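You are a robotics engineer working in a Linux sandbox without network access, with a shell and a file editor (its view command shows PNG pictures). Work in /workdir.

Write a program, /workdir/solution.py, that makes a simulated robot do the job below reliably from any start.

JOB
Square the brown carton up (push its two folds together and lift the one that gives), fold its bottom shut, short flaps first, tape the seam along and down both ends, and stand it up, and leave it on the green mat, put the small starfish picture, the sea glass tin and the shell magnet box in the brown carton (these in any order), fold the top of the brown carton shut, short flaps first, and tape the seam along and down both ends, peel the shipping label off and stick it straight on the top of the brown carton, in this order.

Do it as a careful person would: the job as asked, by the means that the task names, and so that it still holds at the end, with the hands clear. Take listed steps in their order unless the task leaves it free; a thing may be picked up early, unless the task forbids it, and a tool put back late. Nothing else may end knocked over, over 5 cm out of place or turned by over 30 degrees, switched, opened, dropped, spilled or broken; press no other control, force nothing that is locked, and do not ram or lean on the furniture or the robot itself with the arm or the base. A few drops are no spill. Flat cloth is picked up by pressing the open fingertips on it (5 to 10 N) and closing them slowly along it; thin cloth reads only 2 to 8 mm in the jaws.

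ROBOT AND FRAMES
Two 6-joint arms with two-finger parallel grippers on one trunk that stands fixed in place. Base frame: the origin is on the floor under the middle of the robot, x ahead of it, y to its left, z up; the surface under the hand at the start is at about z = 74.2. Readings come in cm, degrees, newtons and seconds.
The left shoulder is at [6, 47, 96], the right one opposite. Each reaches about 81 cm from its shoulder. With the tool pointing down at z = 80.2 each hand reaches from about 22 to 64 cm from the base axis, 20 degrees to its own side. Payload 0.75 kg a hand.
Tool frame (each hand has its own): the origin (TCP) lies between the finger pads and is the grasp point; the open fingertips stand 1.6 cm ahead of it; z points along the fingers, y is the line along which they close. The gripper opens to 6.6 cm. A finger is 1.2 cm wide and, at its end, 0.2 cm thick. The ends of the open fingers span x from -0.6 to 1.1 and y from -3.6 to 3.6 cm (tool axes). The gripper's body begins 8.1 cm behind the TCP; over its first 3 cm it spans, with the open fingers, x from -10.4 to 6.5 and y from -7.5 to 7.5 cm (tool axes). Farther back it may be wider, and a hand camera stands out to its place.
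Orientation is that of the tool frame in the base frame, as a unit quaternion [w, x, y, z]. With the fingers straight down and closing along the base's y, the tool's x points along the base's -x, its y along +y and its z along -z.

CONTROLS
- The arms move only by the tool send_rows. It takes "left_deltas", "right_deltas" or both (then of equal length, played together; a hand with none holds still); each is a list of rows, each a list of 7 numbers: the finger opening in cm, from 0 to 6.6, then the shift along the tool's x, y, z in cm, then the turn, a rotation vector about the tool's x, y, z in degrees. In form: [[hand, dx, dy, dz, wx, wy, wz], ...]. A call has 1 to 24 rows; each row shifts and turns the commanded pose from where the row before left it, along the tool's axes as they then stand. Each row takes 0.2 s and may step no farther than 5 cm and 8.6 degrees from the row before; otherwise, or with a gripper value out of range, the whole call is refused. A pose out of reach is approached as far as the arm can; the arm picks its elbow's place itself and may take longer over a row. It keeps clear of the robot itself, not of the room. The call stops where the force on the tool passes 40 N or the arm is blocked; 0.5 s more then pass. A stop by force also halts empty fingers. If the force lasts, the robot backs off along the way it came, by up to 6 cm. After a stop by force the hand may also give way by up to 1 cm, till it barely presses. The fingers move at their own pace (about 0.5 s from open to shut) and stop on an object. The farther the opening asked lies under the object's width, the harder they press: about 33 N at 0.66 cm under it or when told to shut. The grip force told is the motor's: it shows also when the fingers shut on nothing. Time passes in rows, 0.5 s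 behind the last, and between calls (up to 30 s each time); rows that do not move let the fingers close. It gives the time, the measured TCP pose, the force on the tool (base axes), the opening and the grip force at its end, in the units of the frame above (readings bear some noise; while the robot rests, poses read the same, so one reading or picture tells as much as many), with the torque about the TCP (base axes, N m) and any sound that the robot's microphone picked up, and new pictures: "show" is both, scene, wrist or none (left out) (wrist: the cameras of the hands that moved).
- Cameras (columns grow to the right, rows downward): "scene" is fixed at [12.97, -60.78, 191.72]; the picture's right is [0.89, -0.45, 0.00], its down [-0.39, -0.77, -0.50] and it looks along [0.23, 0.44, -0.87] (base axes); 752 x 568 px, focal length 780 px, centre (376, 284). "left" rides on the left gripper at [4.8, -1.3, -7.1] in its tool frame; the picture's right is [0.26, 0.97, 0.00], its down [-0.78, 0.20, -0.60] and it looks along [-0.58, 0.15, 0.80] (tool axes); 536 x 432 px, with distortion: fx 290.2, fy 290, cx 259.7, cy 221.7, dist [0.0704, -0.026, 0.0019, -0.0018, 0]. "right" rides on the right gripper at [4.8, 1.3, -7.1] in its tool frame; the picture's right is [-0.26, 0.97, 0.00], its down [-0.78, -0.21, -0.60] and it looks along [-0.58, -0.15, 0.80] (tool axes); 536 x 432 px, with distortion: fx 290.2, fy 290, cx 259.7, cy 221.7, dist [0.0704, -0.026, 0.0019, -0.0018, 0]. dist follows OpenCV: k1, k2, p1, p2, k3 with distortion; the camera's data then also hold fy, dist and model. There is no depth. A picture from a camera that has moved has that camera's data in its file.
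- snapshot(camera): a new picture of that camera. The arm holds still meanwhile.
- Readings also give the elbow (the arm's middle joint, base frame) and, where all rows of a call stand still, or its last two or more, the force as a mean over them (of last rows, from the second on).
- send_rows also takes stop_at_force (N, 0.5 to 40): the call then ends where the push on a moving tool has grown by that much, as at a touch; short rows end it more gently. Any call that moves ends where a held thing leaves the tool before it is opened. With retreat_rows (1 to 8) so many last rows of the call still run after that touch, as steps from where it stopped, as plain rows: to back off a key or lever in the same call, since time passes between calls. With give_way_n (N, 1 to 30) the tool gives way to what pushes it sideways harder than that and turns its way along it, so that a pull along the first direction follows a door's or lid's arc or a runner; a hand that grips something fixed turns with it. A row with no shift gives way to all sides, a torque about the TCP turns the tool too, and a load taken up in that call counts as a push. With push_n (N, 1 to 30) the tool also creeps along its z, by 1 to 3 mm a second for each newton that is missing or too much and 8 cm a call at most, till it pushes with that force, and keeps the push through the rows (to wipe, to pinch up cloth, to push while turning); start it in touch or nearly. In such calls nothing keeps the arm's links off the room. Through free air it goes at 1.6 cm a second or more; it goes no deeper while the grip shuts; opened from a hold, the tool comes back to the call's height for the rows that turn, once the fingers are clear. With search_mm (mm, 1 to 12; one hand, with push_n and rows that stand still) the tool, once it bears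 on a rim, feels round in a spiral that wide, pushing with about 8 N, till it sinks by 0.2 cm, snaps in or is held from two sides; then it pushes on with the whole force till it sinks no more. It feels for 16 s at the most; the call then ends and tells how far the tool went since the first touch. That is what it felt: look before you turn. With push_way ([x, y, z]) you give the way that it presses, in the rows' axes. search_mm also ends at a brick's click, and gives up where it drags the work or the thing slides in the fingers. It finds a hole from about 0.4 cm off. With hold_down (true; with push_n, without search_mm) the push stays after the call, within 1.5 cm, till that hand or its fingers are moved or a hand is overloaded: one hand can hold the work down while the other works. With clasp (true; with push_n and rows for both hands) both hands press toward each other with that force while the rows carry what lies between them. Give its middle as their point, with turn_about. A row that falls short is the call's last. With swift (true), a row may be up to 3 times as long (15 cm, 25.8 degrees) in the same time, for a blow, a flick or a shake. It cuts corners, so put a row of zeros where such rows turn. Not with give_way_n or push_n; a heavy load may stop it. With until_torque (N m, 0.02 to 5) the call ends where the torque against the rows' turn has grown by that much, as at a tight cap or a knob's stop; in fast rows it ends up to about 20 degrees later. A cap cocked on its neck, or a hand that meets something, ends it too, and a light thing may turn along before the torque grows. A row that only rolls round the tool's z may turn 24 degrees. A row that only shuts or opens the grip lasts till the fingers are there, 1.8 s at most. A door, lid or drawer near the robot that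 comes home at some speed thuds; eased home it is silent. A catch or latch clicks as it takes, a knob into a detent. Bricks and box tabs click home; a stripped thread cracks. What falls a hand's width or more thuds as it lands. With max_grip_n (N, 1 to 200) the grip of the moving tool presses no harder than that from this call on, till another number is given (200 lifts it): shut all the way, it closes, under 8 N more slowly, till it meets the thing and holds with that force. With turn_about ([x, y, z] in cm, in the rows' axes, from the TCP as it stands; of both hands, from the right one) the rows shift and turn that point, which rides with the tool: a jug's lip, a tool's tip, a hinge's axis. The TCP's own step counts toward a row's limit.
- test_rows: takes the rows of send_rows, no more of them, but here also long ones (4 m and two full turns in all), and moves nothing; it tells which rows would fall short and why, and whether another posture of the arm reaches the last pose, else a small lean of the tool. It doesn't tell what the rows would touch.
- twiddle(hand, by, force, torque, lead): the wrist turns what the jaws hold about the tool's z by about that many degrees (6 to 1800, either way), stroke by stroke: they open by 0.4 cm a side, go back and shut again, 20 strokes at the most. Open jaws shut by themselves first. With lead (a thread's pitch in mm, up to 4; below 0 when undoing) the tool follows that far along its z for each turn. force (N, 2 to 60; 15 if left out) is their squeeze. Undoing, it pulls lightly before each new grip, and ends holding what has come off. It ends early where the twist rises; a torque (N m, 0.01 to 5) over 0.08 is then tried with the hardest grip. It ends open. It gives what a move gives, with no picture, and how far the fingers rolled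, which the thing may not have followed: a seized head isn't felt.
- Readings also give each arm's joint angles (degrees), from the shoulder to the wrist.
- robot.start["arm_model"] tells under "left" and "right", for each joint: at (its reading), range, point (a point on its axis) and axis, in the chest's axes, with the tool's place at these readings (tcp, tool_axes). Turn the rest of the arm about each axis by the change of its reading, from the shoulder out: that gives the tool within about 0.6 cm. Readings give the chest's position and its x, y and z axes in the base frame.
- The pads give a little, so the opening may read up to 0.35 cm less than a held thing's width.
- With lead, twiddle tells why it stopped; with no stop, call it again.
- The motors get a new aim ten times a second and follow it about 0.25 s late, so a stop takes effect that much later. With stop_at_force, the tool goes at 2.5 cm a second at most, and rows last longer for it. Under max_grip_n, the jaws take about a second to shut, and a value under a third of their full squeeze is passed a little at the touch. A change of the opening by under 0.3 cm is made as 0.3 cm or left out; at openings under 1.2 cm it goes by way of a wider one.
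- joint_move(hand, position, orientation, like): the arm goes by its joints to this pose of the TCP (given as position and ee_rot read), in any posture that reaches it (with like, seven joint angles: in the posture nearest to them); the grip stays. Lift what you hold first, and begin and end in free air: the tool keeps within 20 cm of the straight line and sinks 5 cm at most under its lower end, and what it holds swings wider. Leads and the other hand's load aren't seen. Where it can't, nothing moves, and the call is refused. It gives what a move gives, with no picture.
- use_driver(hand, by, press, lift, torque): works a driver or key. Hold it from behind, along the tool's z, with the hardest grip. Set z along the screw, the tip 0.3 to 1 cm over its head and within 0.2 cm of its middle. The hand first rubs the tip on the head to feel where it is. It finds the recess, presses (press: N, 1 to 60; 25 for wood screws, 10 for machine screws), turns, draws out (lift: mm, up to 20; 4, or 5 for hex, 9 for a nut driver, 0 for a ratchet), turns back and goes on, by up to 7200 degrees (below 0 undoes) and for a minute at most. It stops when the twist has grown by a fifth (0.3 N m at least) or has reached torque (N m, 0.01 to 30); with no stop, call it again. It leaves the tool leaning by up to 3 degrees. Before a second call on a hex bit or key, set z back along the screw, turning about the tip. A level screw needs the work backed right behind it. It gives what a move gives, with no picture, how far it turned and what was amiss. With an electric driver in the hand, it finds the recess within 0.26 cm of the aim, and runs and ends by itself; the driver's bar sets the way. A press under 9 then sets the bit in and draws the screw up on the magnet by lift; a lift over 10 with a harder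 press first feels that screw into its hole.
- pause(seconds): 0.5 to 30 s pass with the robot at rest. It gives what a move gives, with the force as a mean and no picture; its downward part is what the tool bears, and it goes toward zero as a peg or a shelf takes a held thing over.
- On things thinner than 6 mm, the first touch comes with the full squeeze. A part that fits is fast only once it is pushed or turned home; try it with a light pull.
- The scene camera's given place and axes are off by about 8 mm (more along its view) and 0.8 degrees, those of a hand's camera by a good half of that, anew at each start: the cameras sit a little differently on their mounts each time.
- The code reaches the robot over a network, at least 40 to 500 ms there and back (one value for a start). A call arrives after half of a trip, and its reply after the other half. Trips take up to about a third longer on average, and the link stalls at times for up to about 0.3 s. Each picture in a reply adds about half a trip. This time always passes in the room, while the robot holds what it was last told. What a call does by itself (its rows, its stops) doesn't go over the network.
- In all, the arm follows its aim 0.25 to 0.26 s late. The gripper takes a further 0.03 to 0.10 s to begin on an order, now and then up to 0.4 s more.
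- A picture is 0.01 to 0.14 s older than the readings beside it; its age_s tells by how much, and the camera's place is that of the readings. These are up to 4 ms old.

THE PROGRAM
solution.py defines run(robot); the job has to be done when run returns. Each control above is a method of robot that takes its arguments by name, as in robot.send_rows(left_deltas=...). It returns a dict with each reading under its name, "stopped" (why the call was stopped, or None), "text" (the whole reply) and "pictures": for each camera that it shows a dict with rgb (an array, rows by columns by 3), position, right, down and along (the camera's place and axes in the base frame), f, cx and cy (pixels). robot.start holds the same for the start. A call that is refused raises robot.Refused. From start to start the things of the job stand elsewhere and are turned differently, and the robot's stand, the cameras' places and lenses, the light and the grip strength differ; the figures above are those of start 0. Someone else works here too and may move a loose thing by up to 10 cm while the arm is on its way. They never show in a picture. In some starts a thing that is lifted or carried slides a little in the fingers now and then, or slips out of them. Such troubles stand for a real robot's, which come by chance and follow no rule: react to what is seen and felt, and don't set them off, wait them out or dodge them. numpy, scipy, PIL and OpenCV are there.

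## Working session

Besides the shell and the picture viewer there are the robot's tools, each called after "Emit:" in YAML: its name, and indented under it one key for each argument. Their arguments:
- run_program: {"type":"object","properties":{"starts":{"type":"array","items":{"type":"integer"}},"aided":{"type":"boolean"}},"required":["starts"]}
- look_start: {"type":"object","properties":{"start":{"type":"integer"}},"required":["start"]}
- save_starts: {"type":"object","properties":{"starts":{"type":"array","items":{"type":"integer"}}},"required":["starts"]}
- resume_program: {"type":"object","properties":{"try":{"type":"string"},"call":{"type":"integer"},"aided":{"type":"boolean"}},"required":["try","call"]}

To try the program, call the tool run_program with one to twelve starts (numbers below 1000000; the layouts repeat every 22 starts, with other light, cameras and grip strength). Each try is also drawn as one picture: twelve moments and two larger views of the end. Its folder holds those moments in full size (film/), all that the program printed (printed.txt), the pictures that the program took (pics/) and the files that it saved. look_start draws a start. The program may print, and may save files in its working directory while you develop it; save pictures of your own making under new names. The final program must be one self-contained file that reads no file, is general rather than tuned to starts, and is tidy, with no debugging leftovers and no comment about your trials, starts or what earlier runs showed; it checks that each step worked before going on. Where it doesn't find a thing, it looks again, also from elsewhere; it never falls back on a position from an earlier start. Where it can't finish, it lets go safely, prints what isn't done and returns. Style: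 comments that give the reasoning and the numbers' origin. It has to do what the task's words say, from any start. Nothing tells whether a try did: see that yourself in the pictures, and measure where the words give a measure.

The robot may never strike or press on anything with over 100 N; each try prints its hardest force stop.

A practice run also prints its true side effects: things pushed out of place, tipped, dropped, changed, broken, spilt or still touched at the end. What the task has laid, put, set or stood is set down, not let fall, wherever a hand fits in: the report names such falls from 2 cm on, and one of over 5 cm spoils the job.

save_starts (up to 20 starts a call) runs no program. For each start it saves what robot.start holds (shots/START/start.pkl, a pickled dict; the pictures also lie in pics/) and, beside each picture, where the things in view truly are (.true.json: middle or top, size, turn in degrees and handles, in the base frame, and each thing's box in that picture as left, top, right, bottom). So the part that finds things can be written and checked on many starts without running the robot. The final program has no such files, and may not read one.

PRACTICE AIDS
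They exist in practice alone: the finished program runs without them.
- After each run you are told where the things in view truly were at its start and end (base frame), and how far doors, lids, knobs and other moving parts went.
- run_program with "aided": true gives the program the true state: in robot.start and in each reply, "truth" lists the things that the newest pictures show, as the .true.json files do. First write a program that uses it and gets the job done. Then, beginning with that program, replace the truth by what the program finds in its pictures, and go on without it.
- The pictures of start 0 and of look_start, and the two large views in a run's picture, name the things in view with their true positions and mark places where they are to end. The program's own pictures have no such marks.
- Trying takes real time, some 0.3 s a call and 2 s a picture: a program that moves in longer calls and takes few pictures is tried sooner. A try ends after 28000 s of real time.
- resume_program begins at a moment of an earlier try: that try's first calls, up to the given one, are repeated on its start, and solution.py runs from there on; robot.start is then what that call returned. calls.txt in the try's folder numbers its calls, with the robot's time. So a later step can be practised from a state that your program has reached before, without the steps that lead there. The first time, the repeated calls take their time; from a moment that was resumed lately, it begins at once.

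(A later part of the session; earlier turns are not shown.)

View /workdir/tmp/m.png

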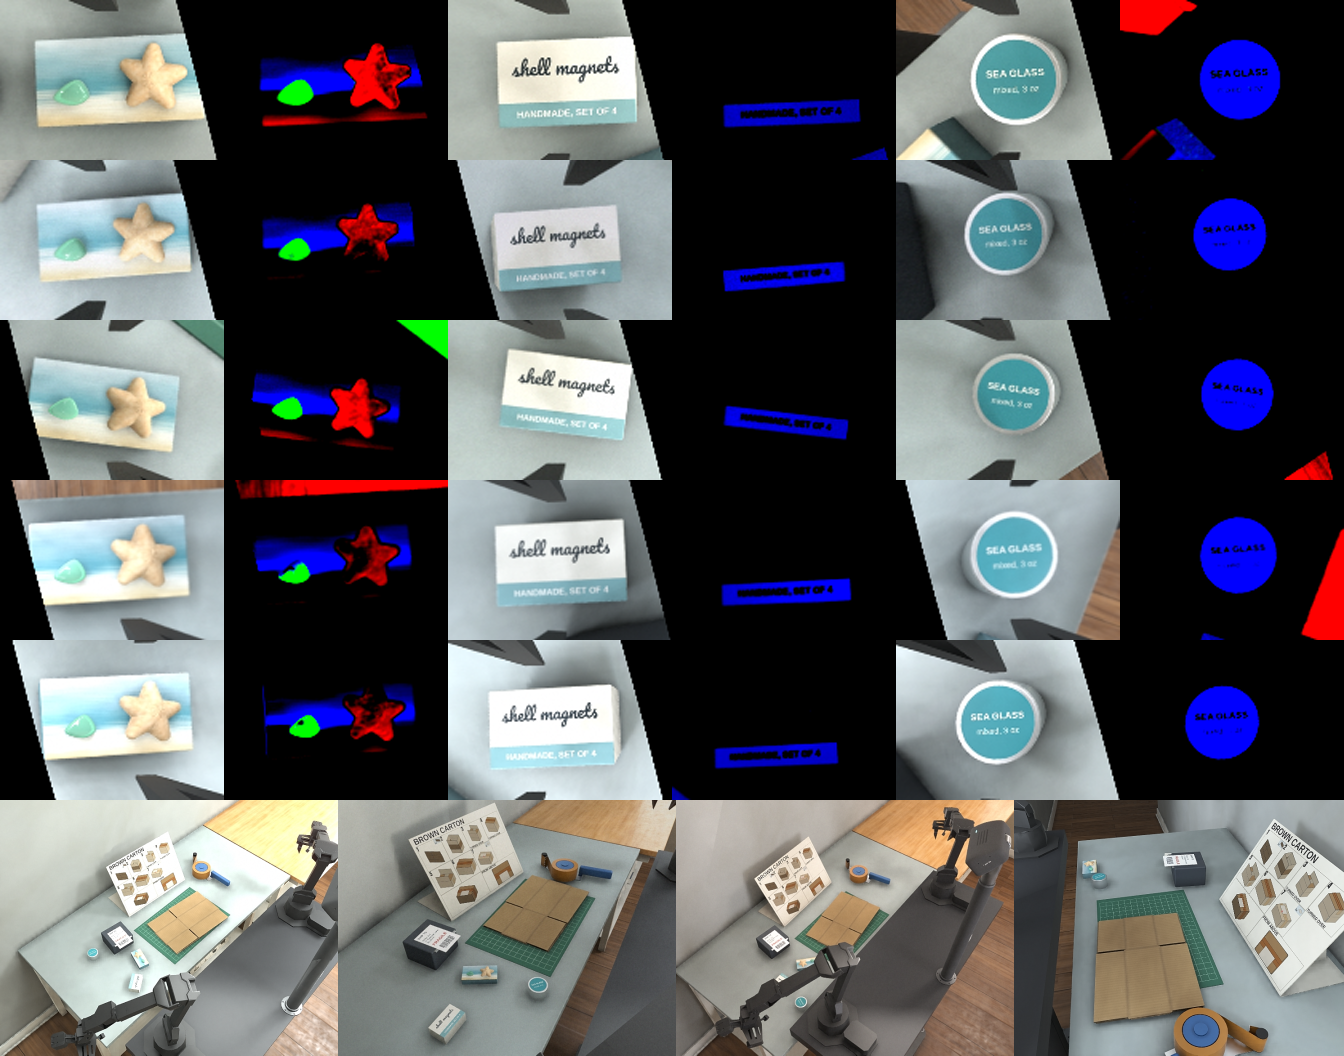

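```bash
cd /workdir; ls src dev; wc -l src/* dev/*.py; cat src/a_geom.py
```

```text
dev:
base0.py
dry.py
e1.py
e2.py
e3.py
e4.py
e5.py
e6.py
e7.py
e8.py
ed.py
harness.py
ikgun.py
jfit.py
kfit.py
lg.sh
lib.py
mk.sh
mont.py
v.py
x0.py
x1.py
x2.py
x3.py
x4.py
x5.py

src:
a_geom.py
b_arm.py
c_view.py
d_things.py
e_calib.py
  112 src/a_geom.py
  320 src/b_arm.py
  104 src/c_view.py
   55 src/d_things.py
   95 src/e_calib.py
   49 dev/base0.py
   22 dev/dry.py
   15 dev/e1.py
   19 dev/e2.py
   13 dev/e3.py
   21 dev/e4.py
   21 dev/e5.py
   17 dev/e6.py
   26 dev/e7.py
   19 dev/e8.py
    5 dev/ed.py
   65 dev/harness.py
   18 dev/ikgun.py
   19 dev/jfit.py
   18 dev/kfit.py
  259 dev/lib.py
   15 dev/mont.py
   16 dev/v.py
   74 dev/x0.py
    4 dev/x1.py
   16 dev/x2.py
   16 dev/x3.py
   18 dev/x4.py
   31 dev/x5.py
 1482 total
import numpy as np
import cv2
from scipy.spatial.transform import Rotation

# ----------------------------------------------------------------------------
# Geometry.  Lengths are in cm, angles in degrees, poses are 4 x 4 matrices.
# ----------------------------------------------------------------------------
X, Y, Z = np.eye(3)
SIGNS = np.array([(a, b, c) for a in (-1, 1) for b in (-1, 1) for c in (-1, 1)])
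inv = np.linalg.inv
norm = np.linalg.norm


class Trouble(Exception):
    """A step did not work."""


def vec(*a):
    return np.array(a, float)


def unit(v):
    return np.asarray(v, float) / norm(v)


def cos(deg):
    return np.cos(np.radians(deg))


def sin(deg):
    return np.sin(np.radians(deg))


def wrap(deg, period=360):
    return (deg + period / 2) % period - period / 2


def heading(v):
    return np.degrees(np.arctan2(v[1], v[0]))


def rot(axis, deg):
    return rot_exp(unit(axis) * deg)


def rot_exp(w):
    return cv2.Rodrigues(np.radians(np.asarray(w, float)))[0]


def rot_log(R):
    return np.degrees(Rotation.from_matrix(R).as_rotvec())


def axes(z, x=None, y=None):
    """The rotation with this z axis and with x (or y) as near to the given one as can be."""
    z = unit(z)
    x = unit(np.cross(y, z)) if x is None else unit(x - z * (x @ z))
    return np.column_stack([x, np.cross(z, x), z])


def pose(p=(0, 0, 0), R=np.eye(3)):
    M = np.eye(4)
    M[:3, :3], M[:3, 3] = R, p
    return M


def place(M, p):
    return np.asarray(p, float) @ M[:3, :3].T + M[:3, 3]


def level_pose(x, y, turn, z=0.0):
    return pose((x, y, z), rot(Z, turn))


def block(M, half):
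    return place(M, SIGNS * half)


def shifted(M, d):
    return pose(M[:3, 3] + d, M[:3, :3])


def blend(A, B, t):
    return pose(A[:3, 3] * (1 - t) + B[:3, 3] * t, A[:3, :3] @ rot_exp(rot_log(A[:3, :3].T @ B[:3, :3]) * t))


def steps_between(A, B, step, turn):
    far, angle = norm(A[:3, 3] - B[:3, 3]), norm(rot_log(A[:3, :3].T @ B[:3, :3]))
    return int(max(1, np.ceil(far / step), np.ceil(angle / turn)))


def densify(paths, step, turn):
    """Fill in poses along paths of equal length, which stay in time with each other."""
    out = [[] for _ in paths]
    for i in range(len(paths[0]) - 1):
        n = max(steps_between(p[i], p[i + 1], step, turn) for p in paths)
        for o, p in zip(out, paths):
            o += [blend(p[i], p[i + 1], k / n) for k in range(1, n + 1)]
    return out


def solve(misses, start, scale, rounds=8):
    """Gauss-Newton: the numbers that make the misses least, where misses far over scale count little."""
    p = vec(*start)
    for _ in range(rounds):
        now = misses(p)
        slopes = np.array([(misses(p + d) - now) / 1e-5 for d in 1e-5 * np.eye(len(p))])
        weighted = slopes / (1 + (now / scale) ** 2)
        p = p - np.linalg.solve(weighted @ slopes.T + 1e-9 * np.eye(len(p)), weighted @ now)
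    return p
```

```bash
cd /workdir; cat src/b_arm.py
```

```text
# ----------------------------------------------------------------------------
# The arms: kinematics, collision model and a planner for moves in free air.
# Link lengths and ranges are those of robot.start["arm_model"].
# ----------------------------------------------------------------------------
TABLE = 74.0
LINKS = (((0, 0, 0), Z), ((0, 0, 0), Y), ((6, 0, 30), Y), ((0, 0, 20), Z), ((0, 0, 10), Y), ((0, 0, 10.5), Z))
LOW, HIGH = vec(-175, -104, 2, -175, -105, -175), vec(175, 70, 178, 175, 126, 175)
SWEEP = vec(1, 1, 0.8, 0.35, 0.4, 0.25)  # about the cm that the hand sweeps for a degree of each joint
GIVE = vec(0.33, 0.2, 0.22, 0.6, 0.3, 2.5)  # degrees that each joint yields to a N m (lag against torque read)
TIP = vec(0.25, 0, 1.6)  # middle of the fingertips, tool frame
PLINTH = (pose((-10, 0, 70)), vec(26, 70, 14))  # the robot's own platform


def tip_at(p, R):
    return pose(p - R @ TIP, R)


class Arm:
    def __init__(self, name):
        self.name = name
        self.side = 1 if name == "left" else -1
        self.shoulder = vec(6, 47 * self.side, 96)
        self.signs = vec(-1, 1, 1, -1, 1, -1) if name == "left" else np.ones(6)
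        self.camera = pose((4.8, -1.26 * self.side, -7.14),
                           axes((-0.577, 0.153 * self.side, 0.802), x=vec(0.256 * self.side, 0.967, 0)))
        self.adjust(np.zeros(16))
        self.q = self.q_read = self.read = self.motors = self.told = self.sent = self.force = None
        self.width = self.grip = 6.6
        self.lean, self.trim = np.zeros(6), np.zeros(6)  # see command()
        self.push, self.point = np.zeros(3), TIP  # force to exert (base axes), and where (tool frame)
        self.weight, self.balance = 0.0, np.zeros(3)  # what the hand bears, and where (tool frame)
        self.load = np.zeros((0, 4))  # what the hand holds, as balls in the tool frame

    def adjust(self, errors):
        """Take on the calibration: what the joints' zeros, the shoulder and the camera's seat are off by."""
        self.zero = errors[:6]
        self.base = pose(self.shoulder + errors[6:9], rot_exp((*errors[9:11], 0)))
        self.mount = pose(errors[11:14], rot_exp((*errors[14:], 0))) @ self.camera

    def take_reading(self, reply):
        w, x, y, z = reply[self.name + "_ee_rot"]
        self.told = pose(reply[self.name + "_position"], Rotation.from_quat([x, y, z, w]).as_matrix())
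        self.motors = np.delete(np.array(reply[self.name + "_joint angles"], float), 2)  # the third never turns
        self.q_read = self.motors + self.zero
        self.read = self.fk(self.q_read)
        self.force = np.array(reply[self.name + "_wrist_force"], float)
        self.width = reply[self.name + "_gripper_width"]

    @property
    def aim(self):
        return self.fk(self.q)

    def frames(self, Q):
        """Origins and axes of the six joints and of the tool, for each row of joint angles."""
        A = np.radians(np.atleast_2d(Q) * self.signs)
        p, R, out = np.tile(self.base[:3, 3], (len(A), 1)), np.tile(self.base[:3, :3], (len(A), 1, 1)), []
        for k, (offset, axis) in enumerate(LINKS):
            p = p + R @ vec(*offset)
            R = R @ Rotation.from_rotvec(A[:, k:k + 1] * axis).as_matrix()
            out.append((p, R))
        return out + [(p + 9.5 * R[:, :, 2], R)]

    def fk(self, q):
        p, R = self.frames(q)[-1]
        return pose(p[0], R[0])

    def ik(self, M):
        """Both elbow-up solutions (wrist flipped or not), and the reach that is left over."""
        M = inv(self.base) @ M
        w = M[:3, 3] - 20 * M[:3, 2]
        upper, fore, kink = np.hypot(6, 30), 30.0, heading((30, 6))
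        d = np.clip(norm(w), 5, upper + fore - 1e-3)
        waist = heading(w)
        bend = np.degrees(np.arccos((d * d - upper ** 2 - fore ** 2) / (2 * upper * fore)))
        lift = np.degrees(np.arccos((d * d + upper ** 2 - fore ** 2) / (2 * upper * d)))
        shoulder, elbow = heading((w[2], norm(w[:2]))) - lift - kink, bend + kink
        W = (rot(Z, waist) @ rot(Y, shoulder + elbow)).T @ M[:3, :3]
        a, b, c = heading(W[:2, 2]), np.degrees(np.arccos(np.clip(W[2, 2], -1, 1))), heading((-W[2, 0], W[2, 1]))
        wrists = ((a, b, c), (wrap(a + 180), -b, wrap(c + 180)))
        return [vec(waist, shoulder, elbow, *t) * self.signs for t in wrists], upper + fore - norm(w)

    def follow(self, q, path):
        """Joint angles along the path, from q on, and their least margin to a limit in degrees."""
        Q, margin = [], np.inf
        for M in path:
            options, spare = self.ik(M)
            q = min((q + wrap(s - q) for s in options), key=lambda s: np.abs(s - q).sum())
            margin = min(margin, (q - self.zero - LOW).min(), (HIGH - q + self.zero).min(), 5 * spare)
            Q.append(q)
        return np.array(Q), margin

    def posture(self, path):
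        """The wrist posture in which to begin a path so that all of it is in range, and its margin."""
        dense = [path[0]] + densify([path], 3, 6)[0]
        options = [(q, self.follow(q, dense)[1]) for q in self.ik(path[0])[0]]
        return max(options, key=lambda o: 100 * min(o[1], 8) - np.abs((o[0] - self.q) * SWEEP).sum())

    def command(self, q):
        """The pose to send so that the joints come to rest at q.

        Each joint stays behind its command by its friction, on the side that it last moved to, and
        the shoulder also sags with the arm's weight.  The figures are a fit to the joint readings
        after free moves; uncorrected they come to 2 cm at full reach.  trim holds the remainder.
        """
        self.lean = np.clip(self.lean + (q - self.q) / 0.2, -1, 1)
        self.q = q
        f = self.frames(q)
        out = [(f[k][0][0] - self.shoulder) @ f[0][1][0, :, 0] for k in (2, 4, 6)]
        weight = vec(0.091, 0.1, 0.042) @ out  # N m at the shoulder, from elbow, wrist and tool
        friction = vec(0.12, 0.52 + 0.055 * weight, 0.36, 0.18, 0.2, 0.2)
        sag = vec(0, 0.145 * weight - 0.45, 0.1, 0, 0, 0)
        at = f[6][0][0] + np.array([self.point, self.balance]) @ f[6][1][0].T
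        forces = np.array([self.push, self.weight * Z])
        torque = [(R[0] @ axis) @ np.cross(at - p[0], forces).sum(0) / 100 for (p, R), (_, axis) in zip(f, LINKS)]
        motors = q - self.zero + self.lean * friction - sag + self.trim + GIVE * self.signs * torque
        return pose(self.shoulder) @ inv(self.base) @ self.fk(motors)

    def balls(self, Q):
        """Centres and radii of balls that cover fingers, gripper, cameras, load and links."""
        w = self.grip / 2
        hand = [(x, s * (w + y), z, r) for s in (-1, 1)
                for x, y, z, r in ((0.25, 0.2, 1, 0.7), (0, 0.7, -1.5, 1.2), (0, 1.3, -5, 2))]
        hand += [(0, y, -10.3, 2.6) for y in (-5, 0, 5)]
        hand += [(-7.6, 0, -10.6, 3.2), (-4, 0, -12, 2.5), (4.8, 0, -8.8, 2.4), (0, 0, -14.5, 3.6), (0, 0, -20, 4)]
        hand = np.vstack([hand, self.load])
        f = self.frames(Q)
        centres, radii = [f[6][0][:, None] + np.einsum("nij,kj->nki", f[6][1], hand[:, :3])], list(hand[:, 3])
        for a, b, shares, r in ((2, 4, (0, 0.2, 0.4, 0.6, 0.8), 4), (1, 2, (0.4, 0.7), 5)):
            centres.append(np.stack([f[a][0] * (1 - t) + f[b][0] * t for t in shares], 1))
            radii += [r] * len(shares)
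        return np.concatenate(centres, 1), np.array(radii)

    def shape(self):
        """Corners of convex parts that cover the arm as it stands: the two fingers first."""
        f = [pose(p[0], R[0]) for p, R in self.frames(self.q_read)]
        fingers = [np.vstack([block(f[6] @ pose((0.25, s * (self.width / 2 + 0.15), 1.5)), (1.0, 0.4, 0.3)),
                              block(f[6] @ pose((0, s * (self.width / 2 + 1.5), -6)), (2.8, 2.0, 0.1))]) for s in (-1, 1)]
        hand = [block(f[6] @ pose((x, 0, z)), half) for x, z, half in
                ((0, -9.5, (3.5, 8, 3.5)), (-2, -11.5, (9.5, 3.5, 4)), (0, -18, (4, 4.5, 6)))]
        return fingers + hand + [np.vstack([block(f[a], 4.5), block(f[b], 5.5)]) for a, b in ((4, 2), (2, 1))]

    def clearance(self, Q, boxes, other=None):
        """Free space round the arm for each row of joint angles; boxes are (pose, half sizes)."""
        P, r = self.balls(Q)
        free = (P[..., 2] - TABLE - r).min(1)
        base = (pose(self.shoulder - Z * 6), vec(9, 9, 10))
        for M, half in [PLINTH, base] + boxes:
            e = np.abs((P - M[:3, 3]) @ M[:3, :3]) - half
            gaps = norm(np.maximum(e, 0), axis=-1) + np.minimum(e.max(-1), 0) - r
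            free = np.minimum(free, gaps[:, :-2 if M is base[0] else None].min(1))  # the upper arm sits on the base
        if other:
            C, s = other.balls(other.q_read)
            free = np.minimum(free, (norm(P[:, :, None] - C[0], axis=-1) - r[:, None] - s).min((1, 2)) - 1.5)
        return free


def joint_line(corners, step):
    out = [corners[0][None]]
    for a, b in zip(corners, corners[1:]):
        out.append(np.linspace(a, b, int(np.abs((b - a) * SWEEP).sum() / step) + 2)[1:])
    return np.vstack(out)


def plan(start, goal, clearance, margin=3.0):
    """Corners of a short joint path that keeps the margin, except close to its two ends."""
    ends = clearance(np.array([start, goal]))

    def is_free(corners):
        Q = joint_line(corners, 3)
        allowed = [c - 0.3 + 0.12 * np.abs((Q - q) * SWEEP).sum(1) for c, q in zip(ends, (start, goal))]
        return (clearance(Q) >= np.minimum(margin, np.minimum(*allowed))).all()

    if is_free([start, goal]):
        return [start, goal]
    rng = np.random.default_rng(0)
    for spread in (6, 12, 24, 48):
        detours = []
        for k in range(300):
            shares = [rng.uniform(0.2, 0.8)] if k % 2 else [rng.uniform(0, 0.3), rng.uniform(0.7, 1)]
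            aside = spread * (rng.normal(size=6) / np.sqrt(SWEEP) - vec(0, 1, 0, 0, 0, 0))  # upward, on average
            vias = [start + (goal - start) * t + aside + rng.normal(size=6) * spread / 2 for t in shares]
            detours.append([start] + [np.clip(q, LOW + 8, HIGH - 8) for q in vias] + [goal])
        for corners in sorted(detours, key=lambda c: norm(np.diff(c, axis=0) * SWEEP, axis=1).sum()):
            if is_free(corners):
                return corners
    raise Trouble("no free way for the arm")


class Mover:
    """Moves both arms to poses in the base frame."""

    def __init__(self, robot):
        self.robot = robot
        self.left, self.right = self.arms = Arm("left"), Arm("right")
        self.take(robot.start)
        for arm in self.arms:
            arm.q = arm.q_read

    def take(self, reply):
        self.reply = reply
        for arm in self.arms:
            arm.take_reading(reply)

    def other(self, arm):
        return self.left if arm is self.right else self.right

    def obstacles(self):
        return []

    def anchor(self, arm):
        """Rows are relative, so the commanded pose has to be known: a joint move in place sets it."""
        arm.q, arm.trim = arm.q_read, np.zeros(6)
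        arm.sent = arm.command(arm.q)
        x, y, z, w = Rotation.from_matrix(arm.sent[:3, :3]).as_quat().tolist()
        try:
            self.take(self.robot.joint_move(hand=arm.name, position=arm.sent[:3, 3].tolist(), orientation=[w, x, y, z],
                                            like=np.insert(arm.motors, 2, 0).tolist()))
        except self.robot.Refused:
            arm.sent = arm.told

    def play(self, tracks, push=None, **options):
        """Play joint paths of equal length, {arm: rows of joint angles}; push ramps to {arm: force}."""
        arms, done, count = list(tracks), 0, len(next(iter(tracks.values())))
        ramps = {arm: np.linspace(arm.push, force, count + 1)[1:] for arm, force in (push or {}).items()}
        while done < count:
            rows, index = {arm: [] for arm in arms}, []
            for k in range(done, count):
                if len(index) > 21:  # a call takes 24 rows, and a step may have to be split in three
                    break
                for arm, ramp in ramps.items():
                    arm.push = ramp[k]
                split = densify([[arm.sent, arm.command(tracks[arm][k])] for arm in arms], 4.9, 8.4)
                for arm, poses in zip(arms, split):
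                    for M in poses:
                        D, arm.sent = inv(arm.sent) @ M, M
                        rows[arm].append([float(arm.grip), *D[:3, 3].tolist(), *rot_log(D[:3, :3]).tolist()])
                index += [k] * len(split[0])
            self.take(self.robot.send_rows(**{arm.name + "_deltas": rows[arm] for arm in arms}, **options))
            done, stopped = index[-1] + 1, self.reply["stopped"]
            if stopped:
                for arm in arms:
                    arm.q, arm.sent = arm.q_read, arm.told
                if "held thing left" not in stopped:
                    raise Trouble("the arm was stopped: " + stopped)
                # That stop also comes when card slips out from between open fingers; the steps check their holds.
                done = int(np.argmin(sum(np.abs((tracks[arm][:done] - arm.q) * SWEEP).sum(1) for arm in arms))) + 1
                done = min(max(done, index[0] + 1), count - 1) if index[0] < count - 1 else count
            elif "out of reach" in self.reply["text"]:
                for arm in arms:
                    self.anchor(arm)
                raise Trouble("a pose was out of reach")

    def go(self, paths, step=2.0, turn=6.0, **options):
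        """Straight moves through {arm: pose or list of poses}; step and turn are those of one row."""
        lists = [[arm.aim] + (p if isinstance(p, list) else [p]) for arm, p in paths.items()]
        tracks = {}
        for arm, path in zip(paths, densify(lists, step, turn)):
            tracks[arm], margin = arm.follow(arm.q, path)
            if margin < 0:
                raise Trouble("the path is out of the %s arm's range" % arm.name)
        self.play(tracks, **options)

    def nudge(self, arm, d, step=1.0):
        self.go({arm: shifted(arm.aim, d)}, step)

    def settle(self, *arms, within=0.2):
        """In free air: take out what the readings show to be left of the lag."""
        for _ in range(3):
            off = [arm for arm in arms if norm(arm.read[:3, 3] - arm.aim[:3, 3]) > within]
            if not off:
                break
            for arm in off:
                miss = arm.q - arm.q_read
                arm.trim = np.clip(arm.trim + miss, -3, 3)
                arm.lean = np.clip(arm.lean + miss / 0.4, -1, 1)
            self.play({arm: [arm.q] * 2 for arm in off})

    def press(self, forces, rows=5, **options):
        self.play({arm: np.array([arm.q] * rows) for arm in forces}, forces, **options)

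    def feel(self, arm, way, reach, force=3.0, step=0.4):
        """Step along a way till something pushes back; leaves the aim at the touch.  Returns how far it went."""
        first, least = arm.aim, np.inf
        for k in range(1, int(reach / step) + 1):
            self.go({arm: shifted(first, way * step * k)}, step / 2)
            against = -arm.force @ way  # the joints' friction is in this too, so only its growth counts
            lag = (place(arm.aim, arm.point) - place(arm.read, arm.point)) @ way
            if against < least:
                least, free_lag = against, lag
            if against > least + force and lag > free_lag + 0.15:
                gone = step * k - (lag - free_lag)
                arm.q = arm.follow(arm.q, [shifted(first, way * gone)])[0][0]
                arm.push = arm.push + way * force
                return gone
        return None

    def set_grip(self, width, *arms, **options):
        for arm in arms:
            arm.grip = width
        self.play({arm: np.array([arm.q] * 3) for arm in arms}, **options)

    def travel(self, arm, goal, then=(), grip=None):
        """Go round all obstacles to joint angles, or to a pose in a posture that suits the poses to come."""
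        if goal.ndim == 2:
            goal, margin = arm.posture([goal] + list(then))
            if margin < 0:
                raise Trouble("the path is out of the %s arm's range" % arm.name)
        arm.grip, boxes = arm.grip if grip is None else grip, self.obstacles()
        Q = joint_line(plan(arm.q, goal, lambda Q: arm.clearance(Q, boxes, self.other(arm))), 0.6)
        p, R = arm.frames(Q)[-1]
        keep = [0]
        for k in range(1, len(Q) - 1):
            last = keep[-1]
            turned = np.trace(R[last].T @ R[k + 1]) < 1 + 2 * cos(7.3)
            if turned or norm(p[k + 1] - p[last]) > 3.5 or np.abs(Q[k + 1] - Q[last]).max() > 9:
                keep.append(k)
        arm.trim = arm.trim / 2
        self.play({arm: Q[keep[1:] + [len(Q) - 1]]})
```

```bash
cd /workdir; cat src/c_view.py src/d_things.py src/e_calib.py
```

```text
# ----------------------------------------------------------------------------
# Pictures: colour maps, and the fit of a painted model to them.
# ----------------------------------------------------------------------------
def ramp(value, low, high):
    return np.clip((value - low) / (high - low), 0, 1)


class View:
    """A picture, straightened to that of a pinhole camera, and the camera's pose."""

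    def __init__(self, picture):
        f = picture["f"]
        self.K = np.array([[f, 0, picture["cx"]], [0, picture.get("fy", f), picture["cy"]], [0, 0, 1]])
        self.rgb = cv2.undistort(np.ascontiguousarray(picture["rgb"]), self.K, vec(*picture.get("dist", [0] * 5)))
        self.pose = pose(picture["position"], axes(picture["along"], x=vec(*picture["right"])))
        self.clear = (self.rgb.max(2) > 0).astype(np.float32)  # 0 where the robot is in the way
        # Log ratios of the channels do not change with shade; the cameras' casts move them by under 0.1.
        log = np.log(cv2.GaussianBlur(self.rgb.astype(np.float32), (0, 0), 0.7) + 8)
        red, blue = log[..., 0] - log[..., 1], log[..., 2] - log[..., 1]
        self.light = np.exp(log.mean(2))
        self.card = ramp(red - blue, 0.2, 0.4)  # carton 0.55, tape 1.0, table and paper under 0.2
        self.orange = ramp(red - blue, 0.7, 0.9)
        self.blue = ramp(blue - red, 0.3, 0.5) * ramp(blue, 0.1, 0.18)  # the gun's hub and handle
        self.teal = ramp(-red, 0.15, 0.3) * ramp(blue, -0.09, -0.04) * ramp(-blue, -0.2, -0.13)
        green = ramp(-red - blue, 0.2, 0.45) * ramp(-blue, 0.02, 0.07)
        self.green = cv2.morphologyEx(green, cv2.MORPH_CLOSE, np.ones((5, 5)))  # across the mat's grid lines

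    def hide(self, shapes):
        """Leave out what these parts of the robot may cover, except where it has a thing's colour."""
        coloured = np.maximum.reduce([self.card, self.green, self.blue, self.teal]) > 0.5
        self.clear *= (self.paint([(corners, 1) for corners in shapes]) == 0) | coloured

    def pixels(self, points):
        c = place(inv(self.pose), points) @ self.K.T
        return c[..., :2] / np.maximum(c[..., 2:], 0.1)

    def at_level(self, pixels, z):
        pixels = np.asarray(pixels, float)
        rays = np.concatenate([pixels, np.ones_like(pixels[..., :1])], -1) @ (self.pose[:3, :3] @ inv(self.K)).T
        return self.pose[:3, 3] + rays * (z - self.pose[2, 3]) / np.minimum(rays[..., 2:], -1e-3)

    def sample(self, image, points):
        uv = self.pixels(points).astype(np.float32).reshape(-1, points.shape[-2], 2)
        out = cv2.remap(image, uv[..., 0], uv[..., 1], cv2.INTER_LINEAR)
        return out.reshape(points.shape[:-1] + image.shape[2:])

    def outline(self, corners):
        """The convex outline in pixels of a set of corners, without what lies behind the camera."""
        depth = (corners - self.pose[:3, 3]) @ self.pose[:3, 2] - 3
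        if depth.min() < 0:
            i, k = np.nonzero((depth[:, None] > 0) & (depth < 0))
            cuts = corners[i] + (corners[k] - corners[i]) * (depth[i] / (depth[i] - depth[k]))[:, None]
            corners = np.vstack([corners[depth > 0], cuts])
        return cv2.convexHull(self.pixels(corners).astype(np.float32))[:, 0] if len(corners) else np.zeros((1, 2))

    def paint(self, parts, corner=(0, 0), size=None, scale=1.0):
        """The number of the last of the parts, (corners, number), that covers each pixel of a window."""
        image = np.zeros(size or self.light.shape, np.uint8)
        for corners, number in parts:
            points = (self.outline(corners) + 0.5 - corner) * scale - 0.5
            cv2.fillPoly(image, [np.round(points * 16).astype(np.int32)], number, shift=4)
        return image

    def match(self, maps, parts_of, start, spread, levels=(8, 4, 2, 1)):
        """Fit the numbers of a model, known to about spread, so that its parts 1, 2... cover maps 1, 2...

        Gauss-Newton on blurred pictures, from coarse to fine.  Returns the numbers and the share of
        the model's visible area that agrees with the picture.
        """
        p, spread, shape = vec(*start), vec(*spread), np.array(self.light.shape[::-1])

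        def corners(p):
            return np.clip(self.pixels(np.vstack([c for c, _ in parts_of(p)])), -shape, 2 * shape)

        for level in levels:
            at = corners(p)
            low = np.clip(at.min(0) - 5 * level - 3, 0, shape - 8).astype(int)
            size = np.maximum((np.minimum(at.max(0) + 5 * level + 3, shape) - low) // level, 1).astype(int)
            window = np.s_[low[1]:low[1] + size[1] * level, low[0]:low[0] + size[0] * level]

            def shrink(image):
                return cv2.GaussianBlur(cv2.resize(image, tuple(size), interpolation=cv2.INTER_AREA), (0, 0), 1)

            def painted(p):
                image = self.paint(parts_of(p), low, (3 * size[1], 3 * size[0]), 3 / level)
                return np.array([shrink(np.float32(image == k + 1)) for k in range(len(maps))])

            care = shrink(self.clear[window])
            seen = np.array([shrink((m * self.clear)[window]) for m in maps]) / np.maximum(care, 0.05)
            nudges = [d / 100 for d in np.diag(spread)]
            nudges = [d * min(100, level / max(norm(corners(p + d) - at, axis=1).mean(), 1e-6)) / 2 for d in nudges]
            for _ in range(8):
                model = painted(p)
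                slopes = np.array([((painted(p + d) - painted(p - d)) * care).ravel() / (2 * d.sum()) for d in nudges])
                weight = 0.5 * level ** 2  # at full size this trusts each 15 px of outline to 0.7 px
                step = np.linalg.solve(weight * slopes @ slopes.T + np.diag(spread ** -2),
                                       weight * slopes @ ((seen - model) * care).ravel() + (start - p) / spread ** 2)
                p = p + step
                if (np.abs(step) < 0.2 * np.sum(nudges, 0)).all():
                    break
        self.misfit = float((np.abs(seen - model) * care).sum() * level ** 2)
        return p, float((np.minimum(seen, model) * care).sum() / max((model * care).sum(), 20))


# ----------------------------------------------------------------------------
# The things of the job, as measured in pictures of them.
# ----------------------------------------------------------------------------
MAT = 74.2  # height of the mat's top
HALF_LONG, HALF_SHORT, HALF_WALL, FLAP, CARD = 11.0, 7.5, 4.8, 7.45, 0.35


def mat_part(M):
    return block(M, (15, 22, 0)), 1


class Carton:
    """The carton's state.  Its frame has x along the long walls and z toward the flaps that are worked on.

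    It lies on a long wall (flat at skew 2, square at 90), or stands on its top flaps, or on its bottom.
    flaps are the angles of the short (-x, +x) and the long flaps (-y, +y): 0 is straight, 90 is shut.
    """

    def __init__(self, stance, x, y, turn, skew=90, flaps=(0, 0, 0, 0)):
        self.stance, self.x, self.y, self.turn, self.skew, self.flaps = stance, x, y, turn, skew, tuple(flaps)

    def but(self, **changes):
        return Carton(**{**vars(self), **changes})

    @property
    def frame(self):
        if self.stance == "lying":
            return level_pose(self.x, self.y, self.turn, MAT + CARD + HALF_SHORT * sin(self.skew)) @ pose(R=rot(X, 90))
        foot = FLAP + 0.15 if self.stance == "on flaps" else CARD / 2
        return level_pose(self.x, self.y, self.turn, MAT + foot + HALF_WALL)

    @property
    def rim(self):
        return self.frame @ pose(Z * HALF_WALL)

    def parts(self):
        across, frame, parts = vec(cos(self.skew), sin(self.skew), 0), self.frame, []
        sides = [(s * HALF_LONG * X, across * HALF_SHORT, s * np.cross(across, Z)) for s in (-1, 1)]
        sides += [(s * HALF_SHORT * across, X * HALF_LONG, s * Y) for s in (-1, 1)]
        for (middle, along, out), angle in zip(sides, self.flaps):
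            spans = [(middle - Z * HALF_WALL, Z * 2 * HALF_WALL, out)]
            spans += [(middle + Z * HALF_WALL, (Z * cos(angle) - out * sin(angle)) * FLAP, out * cos(angle) + Z * sin(angle))]
            spans += [(middle - Z * HALF_WALL, -out * FLAP, -Z) if self.stance == "on bottom" else
                      (middle - Z * HALF_WALL, -Z * FLAP, out)]
            for foot, span, face in spans:
                corners = foot + out * CARD / 2 + (SIGNS + (0, 1, 0)) @ np.array([along, span / 2, face * CARD / 2])
                parts.append((place(frame, corners), 2))
        return parts

    def bounds(self):
        corners = place(inv(self.frame), np.vstack([c for c, _ in self.parts()]))
        low, high = corners.min(0), corners.max(0)
        return self.frame @ pose((low + high) / 2), (high - low) / 2


# ----------------------------------------------------------------------------
# Calibration.  The hands lie degrees off their readings because the joints'
# zeros are off.  The mat's 2 cm grid shows where a hand's camera truly is, so a
# few pictures of it give those errors, and with them the hands' places to 1 mm.
# ----------------------------------------------------------------------------
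ARM_DOUBT = vec(1, 0.5, 0.5, 2.5, 1.8, 2.5, 0.6, 0.3, 0.25, 0.3, 0.3, 0.4, 0.4, 0.25, 0.4, 0.4)  # for Arm.adjust
MAT_DOUBT = vec(2, 2, 1)


def read_grid(view, mat, carton):
    """Rays to the grid's lines, the axis across each line and its place on that axis; None if unclear."""
    shade = cv2.GaussianBlur(np.log(view.rgb[..., 0].astype(np.float32) + 8), (0, 0), 0.8)
    green = cv2.morphologyEx(np.float32(view.green > 0.5), cv2.MORPH_CLOSE, np.ones((9, 9)))
    slope = cv2.Sobel(shade, -1, 1, 0) + 1j * cv2.Sobel(shade, -1, 0, 1)
    real, imaginary, total = (cv2.GaussianBlur(np.float32(a), (0, 0), 2)
                              for a in ((slope ** 2).real, (slope ** 2).imag, abs(slope) ** 2))
    on_line = (cv2.morphologyEx(shade, cv2.MORPH_TOPHAT, np.ones((7, 7))) > 0.2) & (np.hypot(real, imaginary) > 0.8 * total)
    row, column = np.nonzero(on_line & (cv2.erode(green, np.ones((7, 7))) > 0))
    if len(row) < 500:
        return None
    some = np.linspace(0, len(row) - 1, 1500).astype(int)
    row, column, each = row[some], column[some], np.arange(len(some))
    angle = np.arctan2(imaginary[row, column], real[row, column]) / 2
    rays = np.column_stack([column, row, np.ones(len(row))]) @ inv(view.K).T
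    normals = np.cross(rays, np.column_stack([-np.sin(angle), np.cos(angle), 0 * angle]))
    normals /= norm(normals, axis=1)[:, None]

    # The lines' directions give the camera's turn, their spacing its height and their phase its place in a cell.
    guess = inv(mat) @ view.pose
    R = guess[:3, :3]
    for scale in (0.1, 0.03):
        across = 1 - np.abs(normals @ R.T)[:, :2].argmin(1)
        R = rot_exp(solve(lambda w: (normals @ (rot_exp(w) @ R).T)[each, 1 - across], np.zeros(3), scale)) @ R
    down = rays @ R.T
    offsets, heights = down[each, across] / -down[:, 2], guess[2, 3] + np.arange(-2.5, 2.5, 0.04)
    waves = np.array([[np.exp(1j * np.pi * h * offsets[across == k]).sum() for k in (0, 1)] for h in heights])
    best = np.abs(waves).sum(1).argmax()
    first = vec(*(guess[:2, 3] + wrap(-np.angle(waves[best]) / np.pi - guess[:2, 3], 2)), heights[best], 0, 0, 0)

    def camera(p):
        return pose(p[:3], rot_exp(p[3:]) @ R)

    def misses(p):
        at, pixel = on_grid(camera(p), rays, across)
        return wrap(at, 2) / pixel

    fit = solve(misses, first, 1.5, 15)
    good = np.abs(misses(fit)) < 2.5
    if good.mean() < 0.8 or min((across[good] == k).sum() for k in (0, 1)) < 150:
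        return None

    # Which cell it is, the edges of mat and carton tell.
    parts, wrong = [mat_part(mat), (np.vstack([corners for corners, _ in carton.parts()]), 2)], {}
    for cell in [(dx, dy, 0) for dx in range(-6, 7, 2) for dy in range(-6, 7, 2)]:
        view.pose = mat @ pose(cell) @ camera(fit)
        model = view.paint(parts)
        wrong[cell] = ((((model == 1) != (green > 0)) | (model == 2) & (view.card < 0.5)) * view.clear).sum()
    cell, second = sorted(wrong, key=wrong.get)[:2]
    if wrong[second] < wrong[cell] + 1200:
        return None
    at, _ = on_grid(pose(cell) @ camera(fit), rays, across)
    return rays[good][::4], across[good][::4], 2 * np.round(at[good][::4] / 2)


def on_grid(camera, rays, across):
    """Where rays meet the mat, on the given axes, and the size of a pixel there."""
    down = rays @ camera[:3, :3].T
    far = -camera[2, 3] / down[:, 2]
    return camera[across, 3] + far * down[np.arange(len(rays)), across], far / 290


def calibrate(arms, sightings, mat):
    """Adjust the arms to sightings, (arm, motors, *read_grid()); returns the mat's pose and those that fit."""
    def apply(p):
        for arm, errors in zip(arms, p[3:].reshape(2, -1)):
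            arm.adjust(errors * ARM_DOUBT)
        x, y, turn = p[:3] * MAT_DOUBT
        return mat @ level_pose(x, y, turn)

    def misses(p):
        to_mat, out = inv(apply(p)), []
        for arm, motors, rays, across, lines in sightings:
            at, pixel = on_grid(to_mat @ arm.fk(motors + arm.zero) @ arm.mount, rays, across)
            out.append((at - lines) / pixel)
        return out

    while True:
        # A picture's pixels share their errors, so each counts as uncertain by 4 px.
        p = solve(lambda p: np.concatenate([np.concatenate(misses(p)) / 4, p]), np.zeros(35), 5, 5)
        rough = [np.abs(m).mean() for m in misses(p)]
        if max(rough) < 1.6 or len(sightings) < 4:
            return apply(p), sightings
        sightings = [s for s, r in zip(sightings, rough) if r < max(rough)]
```

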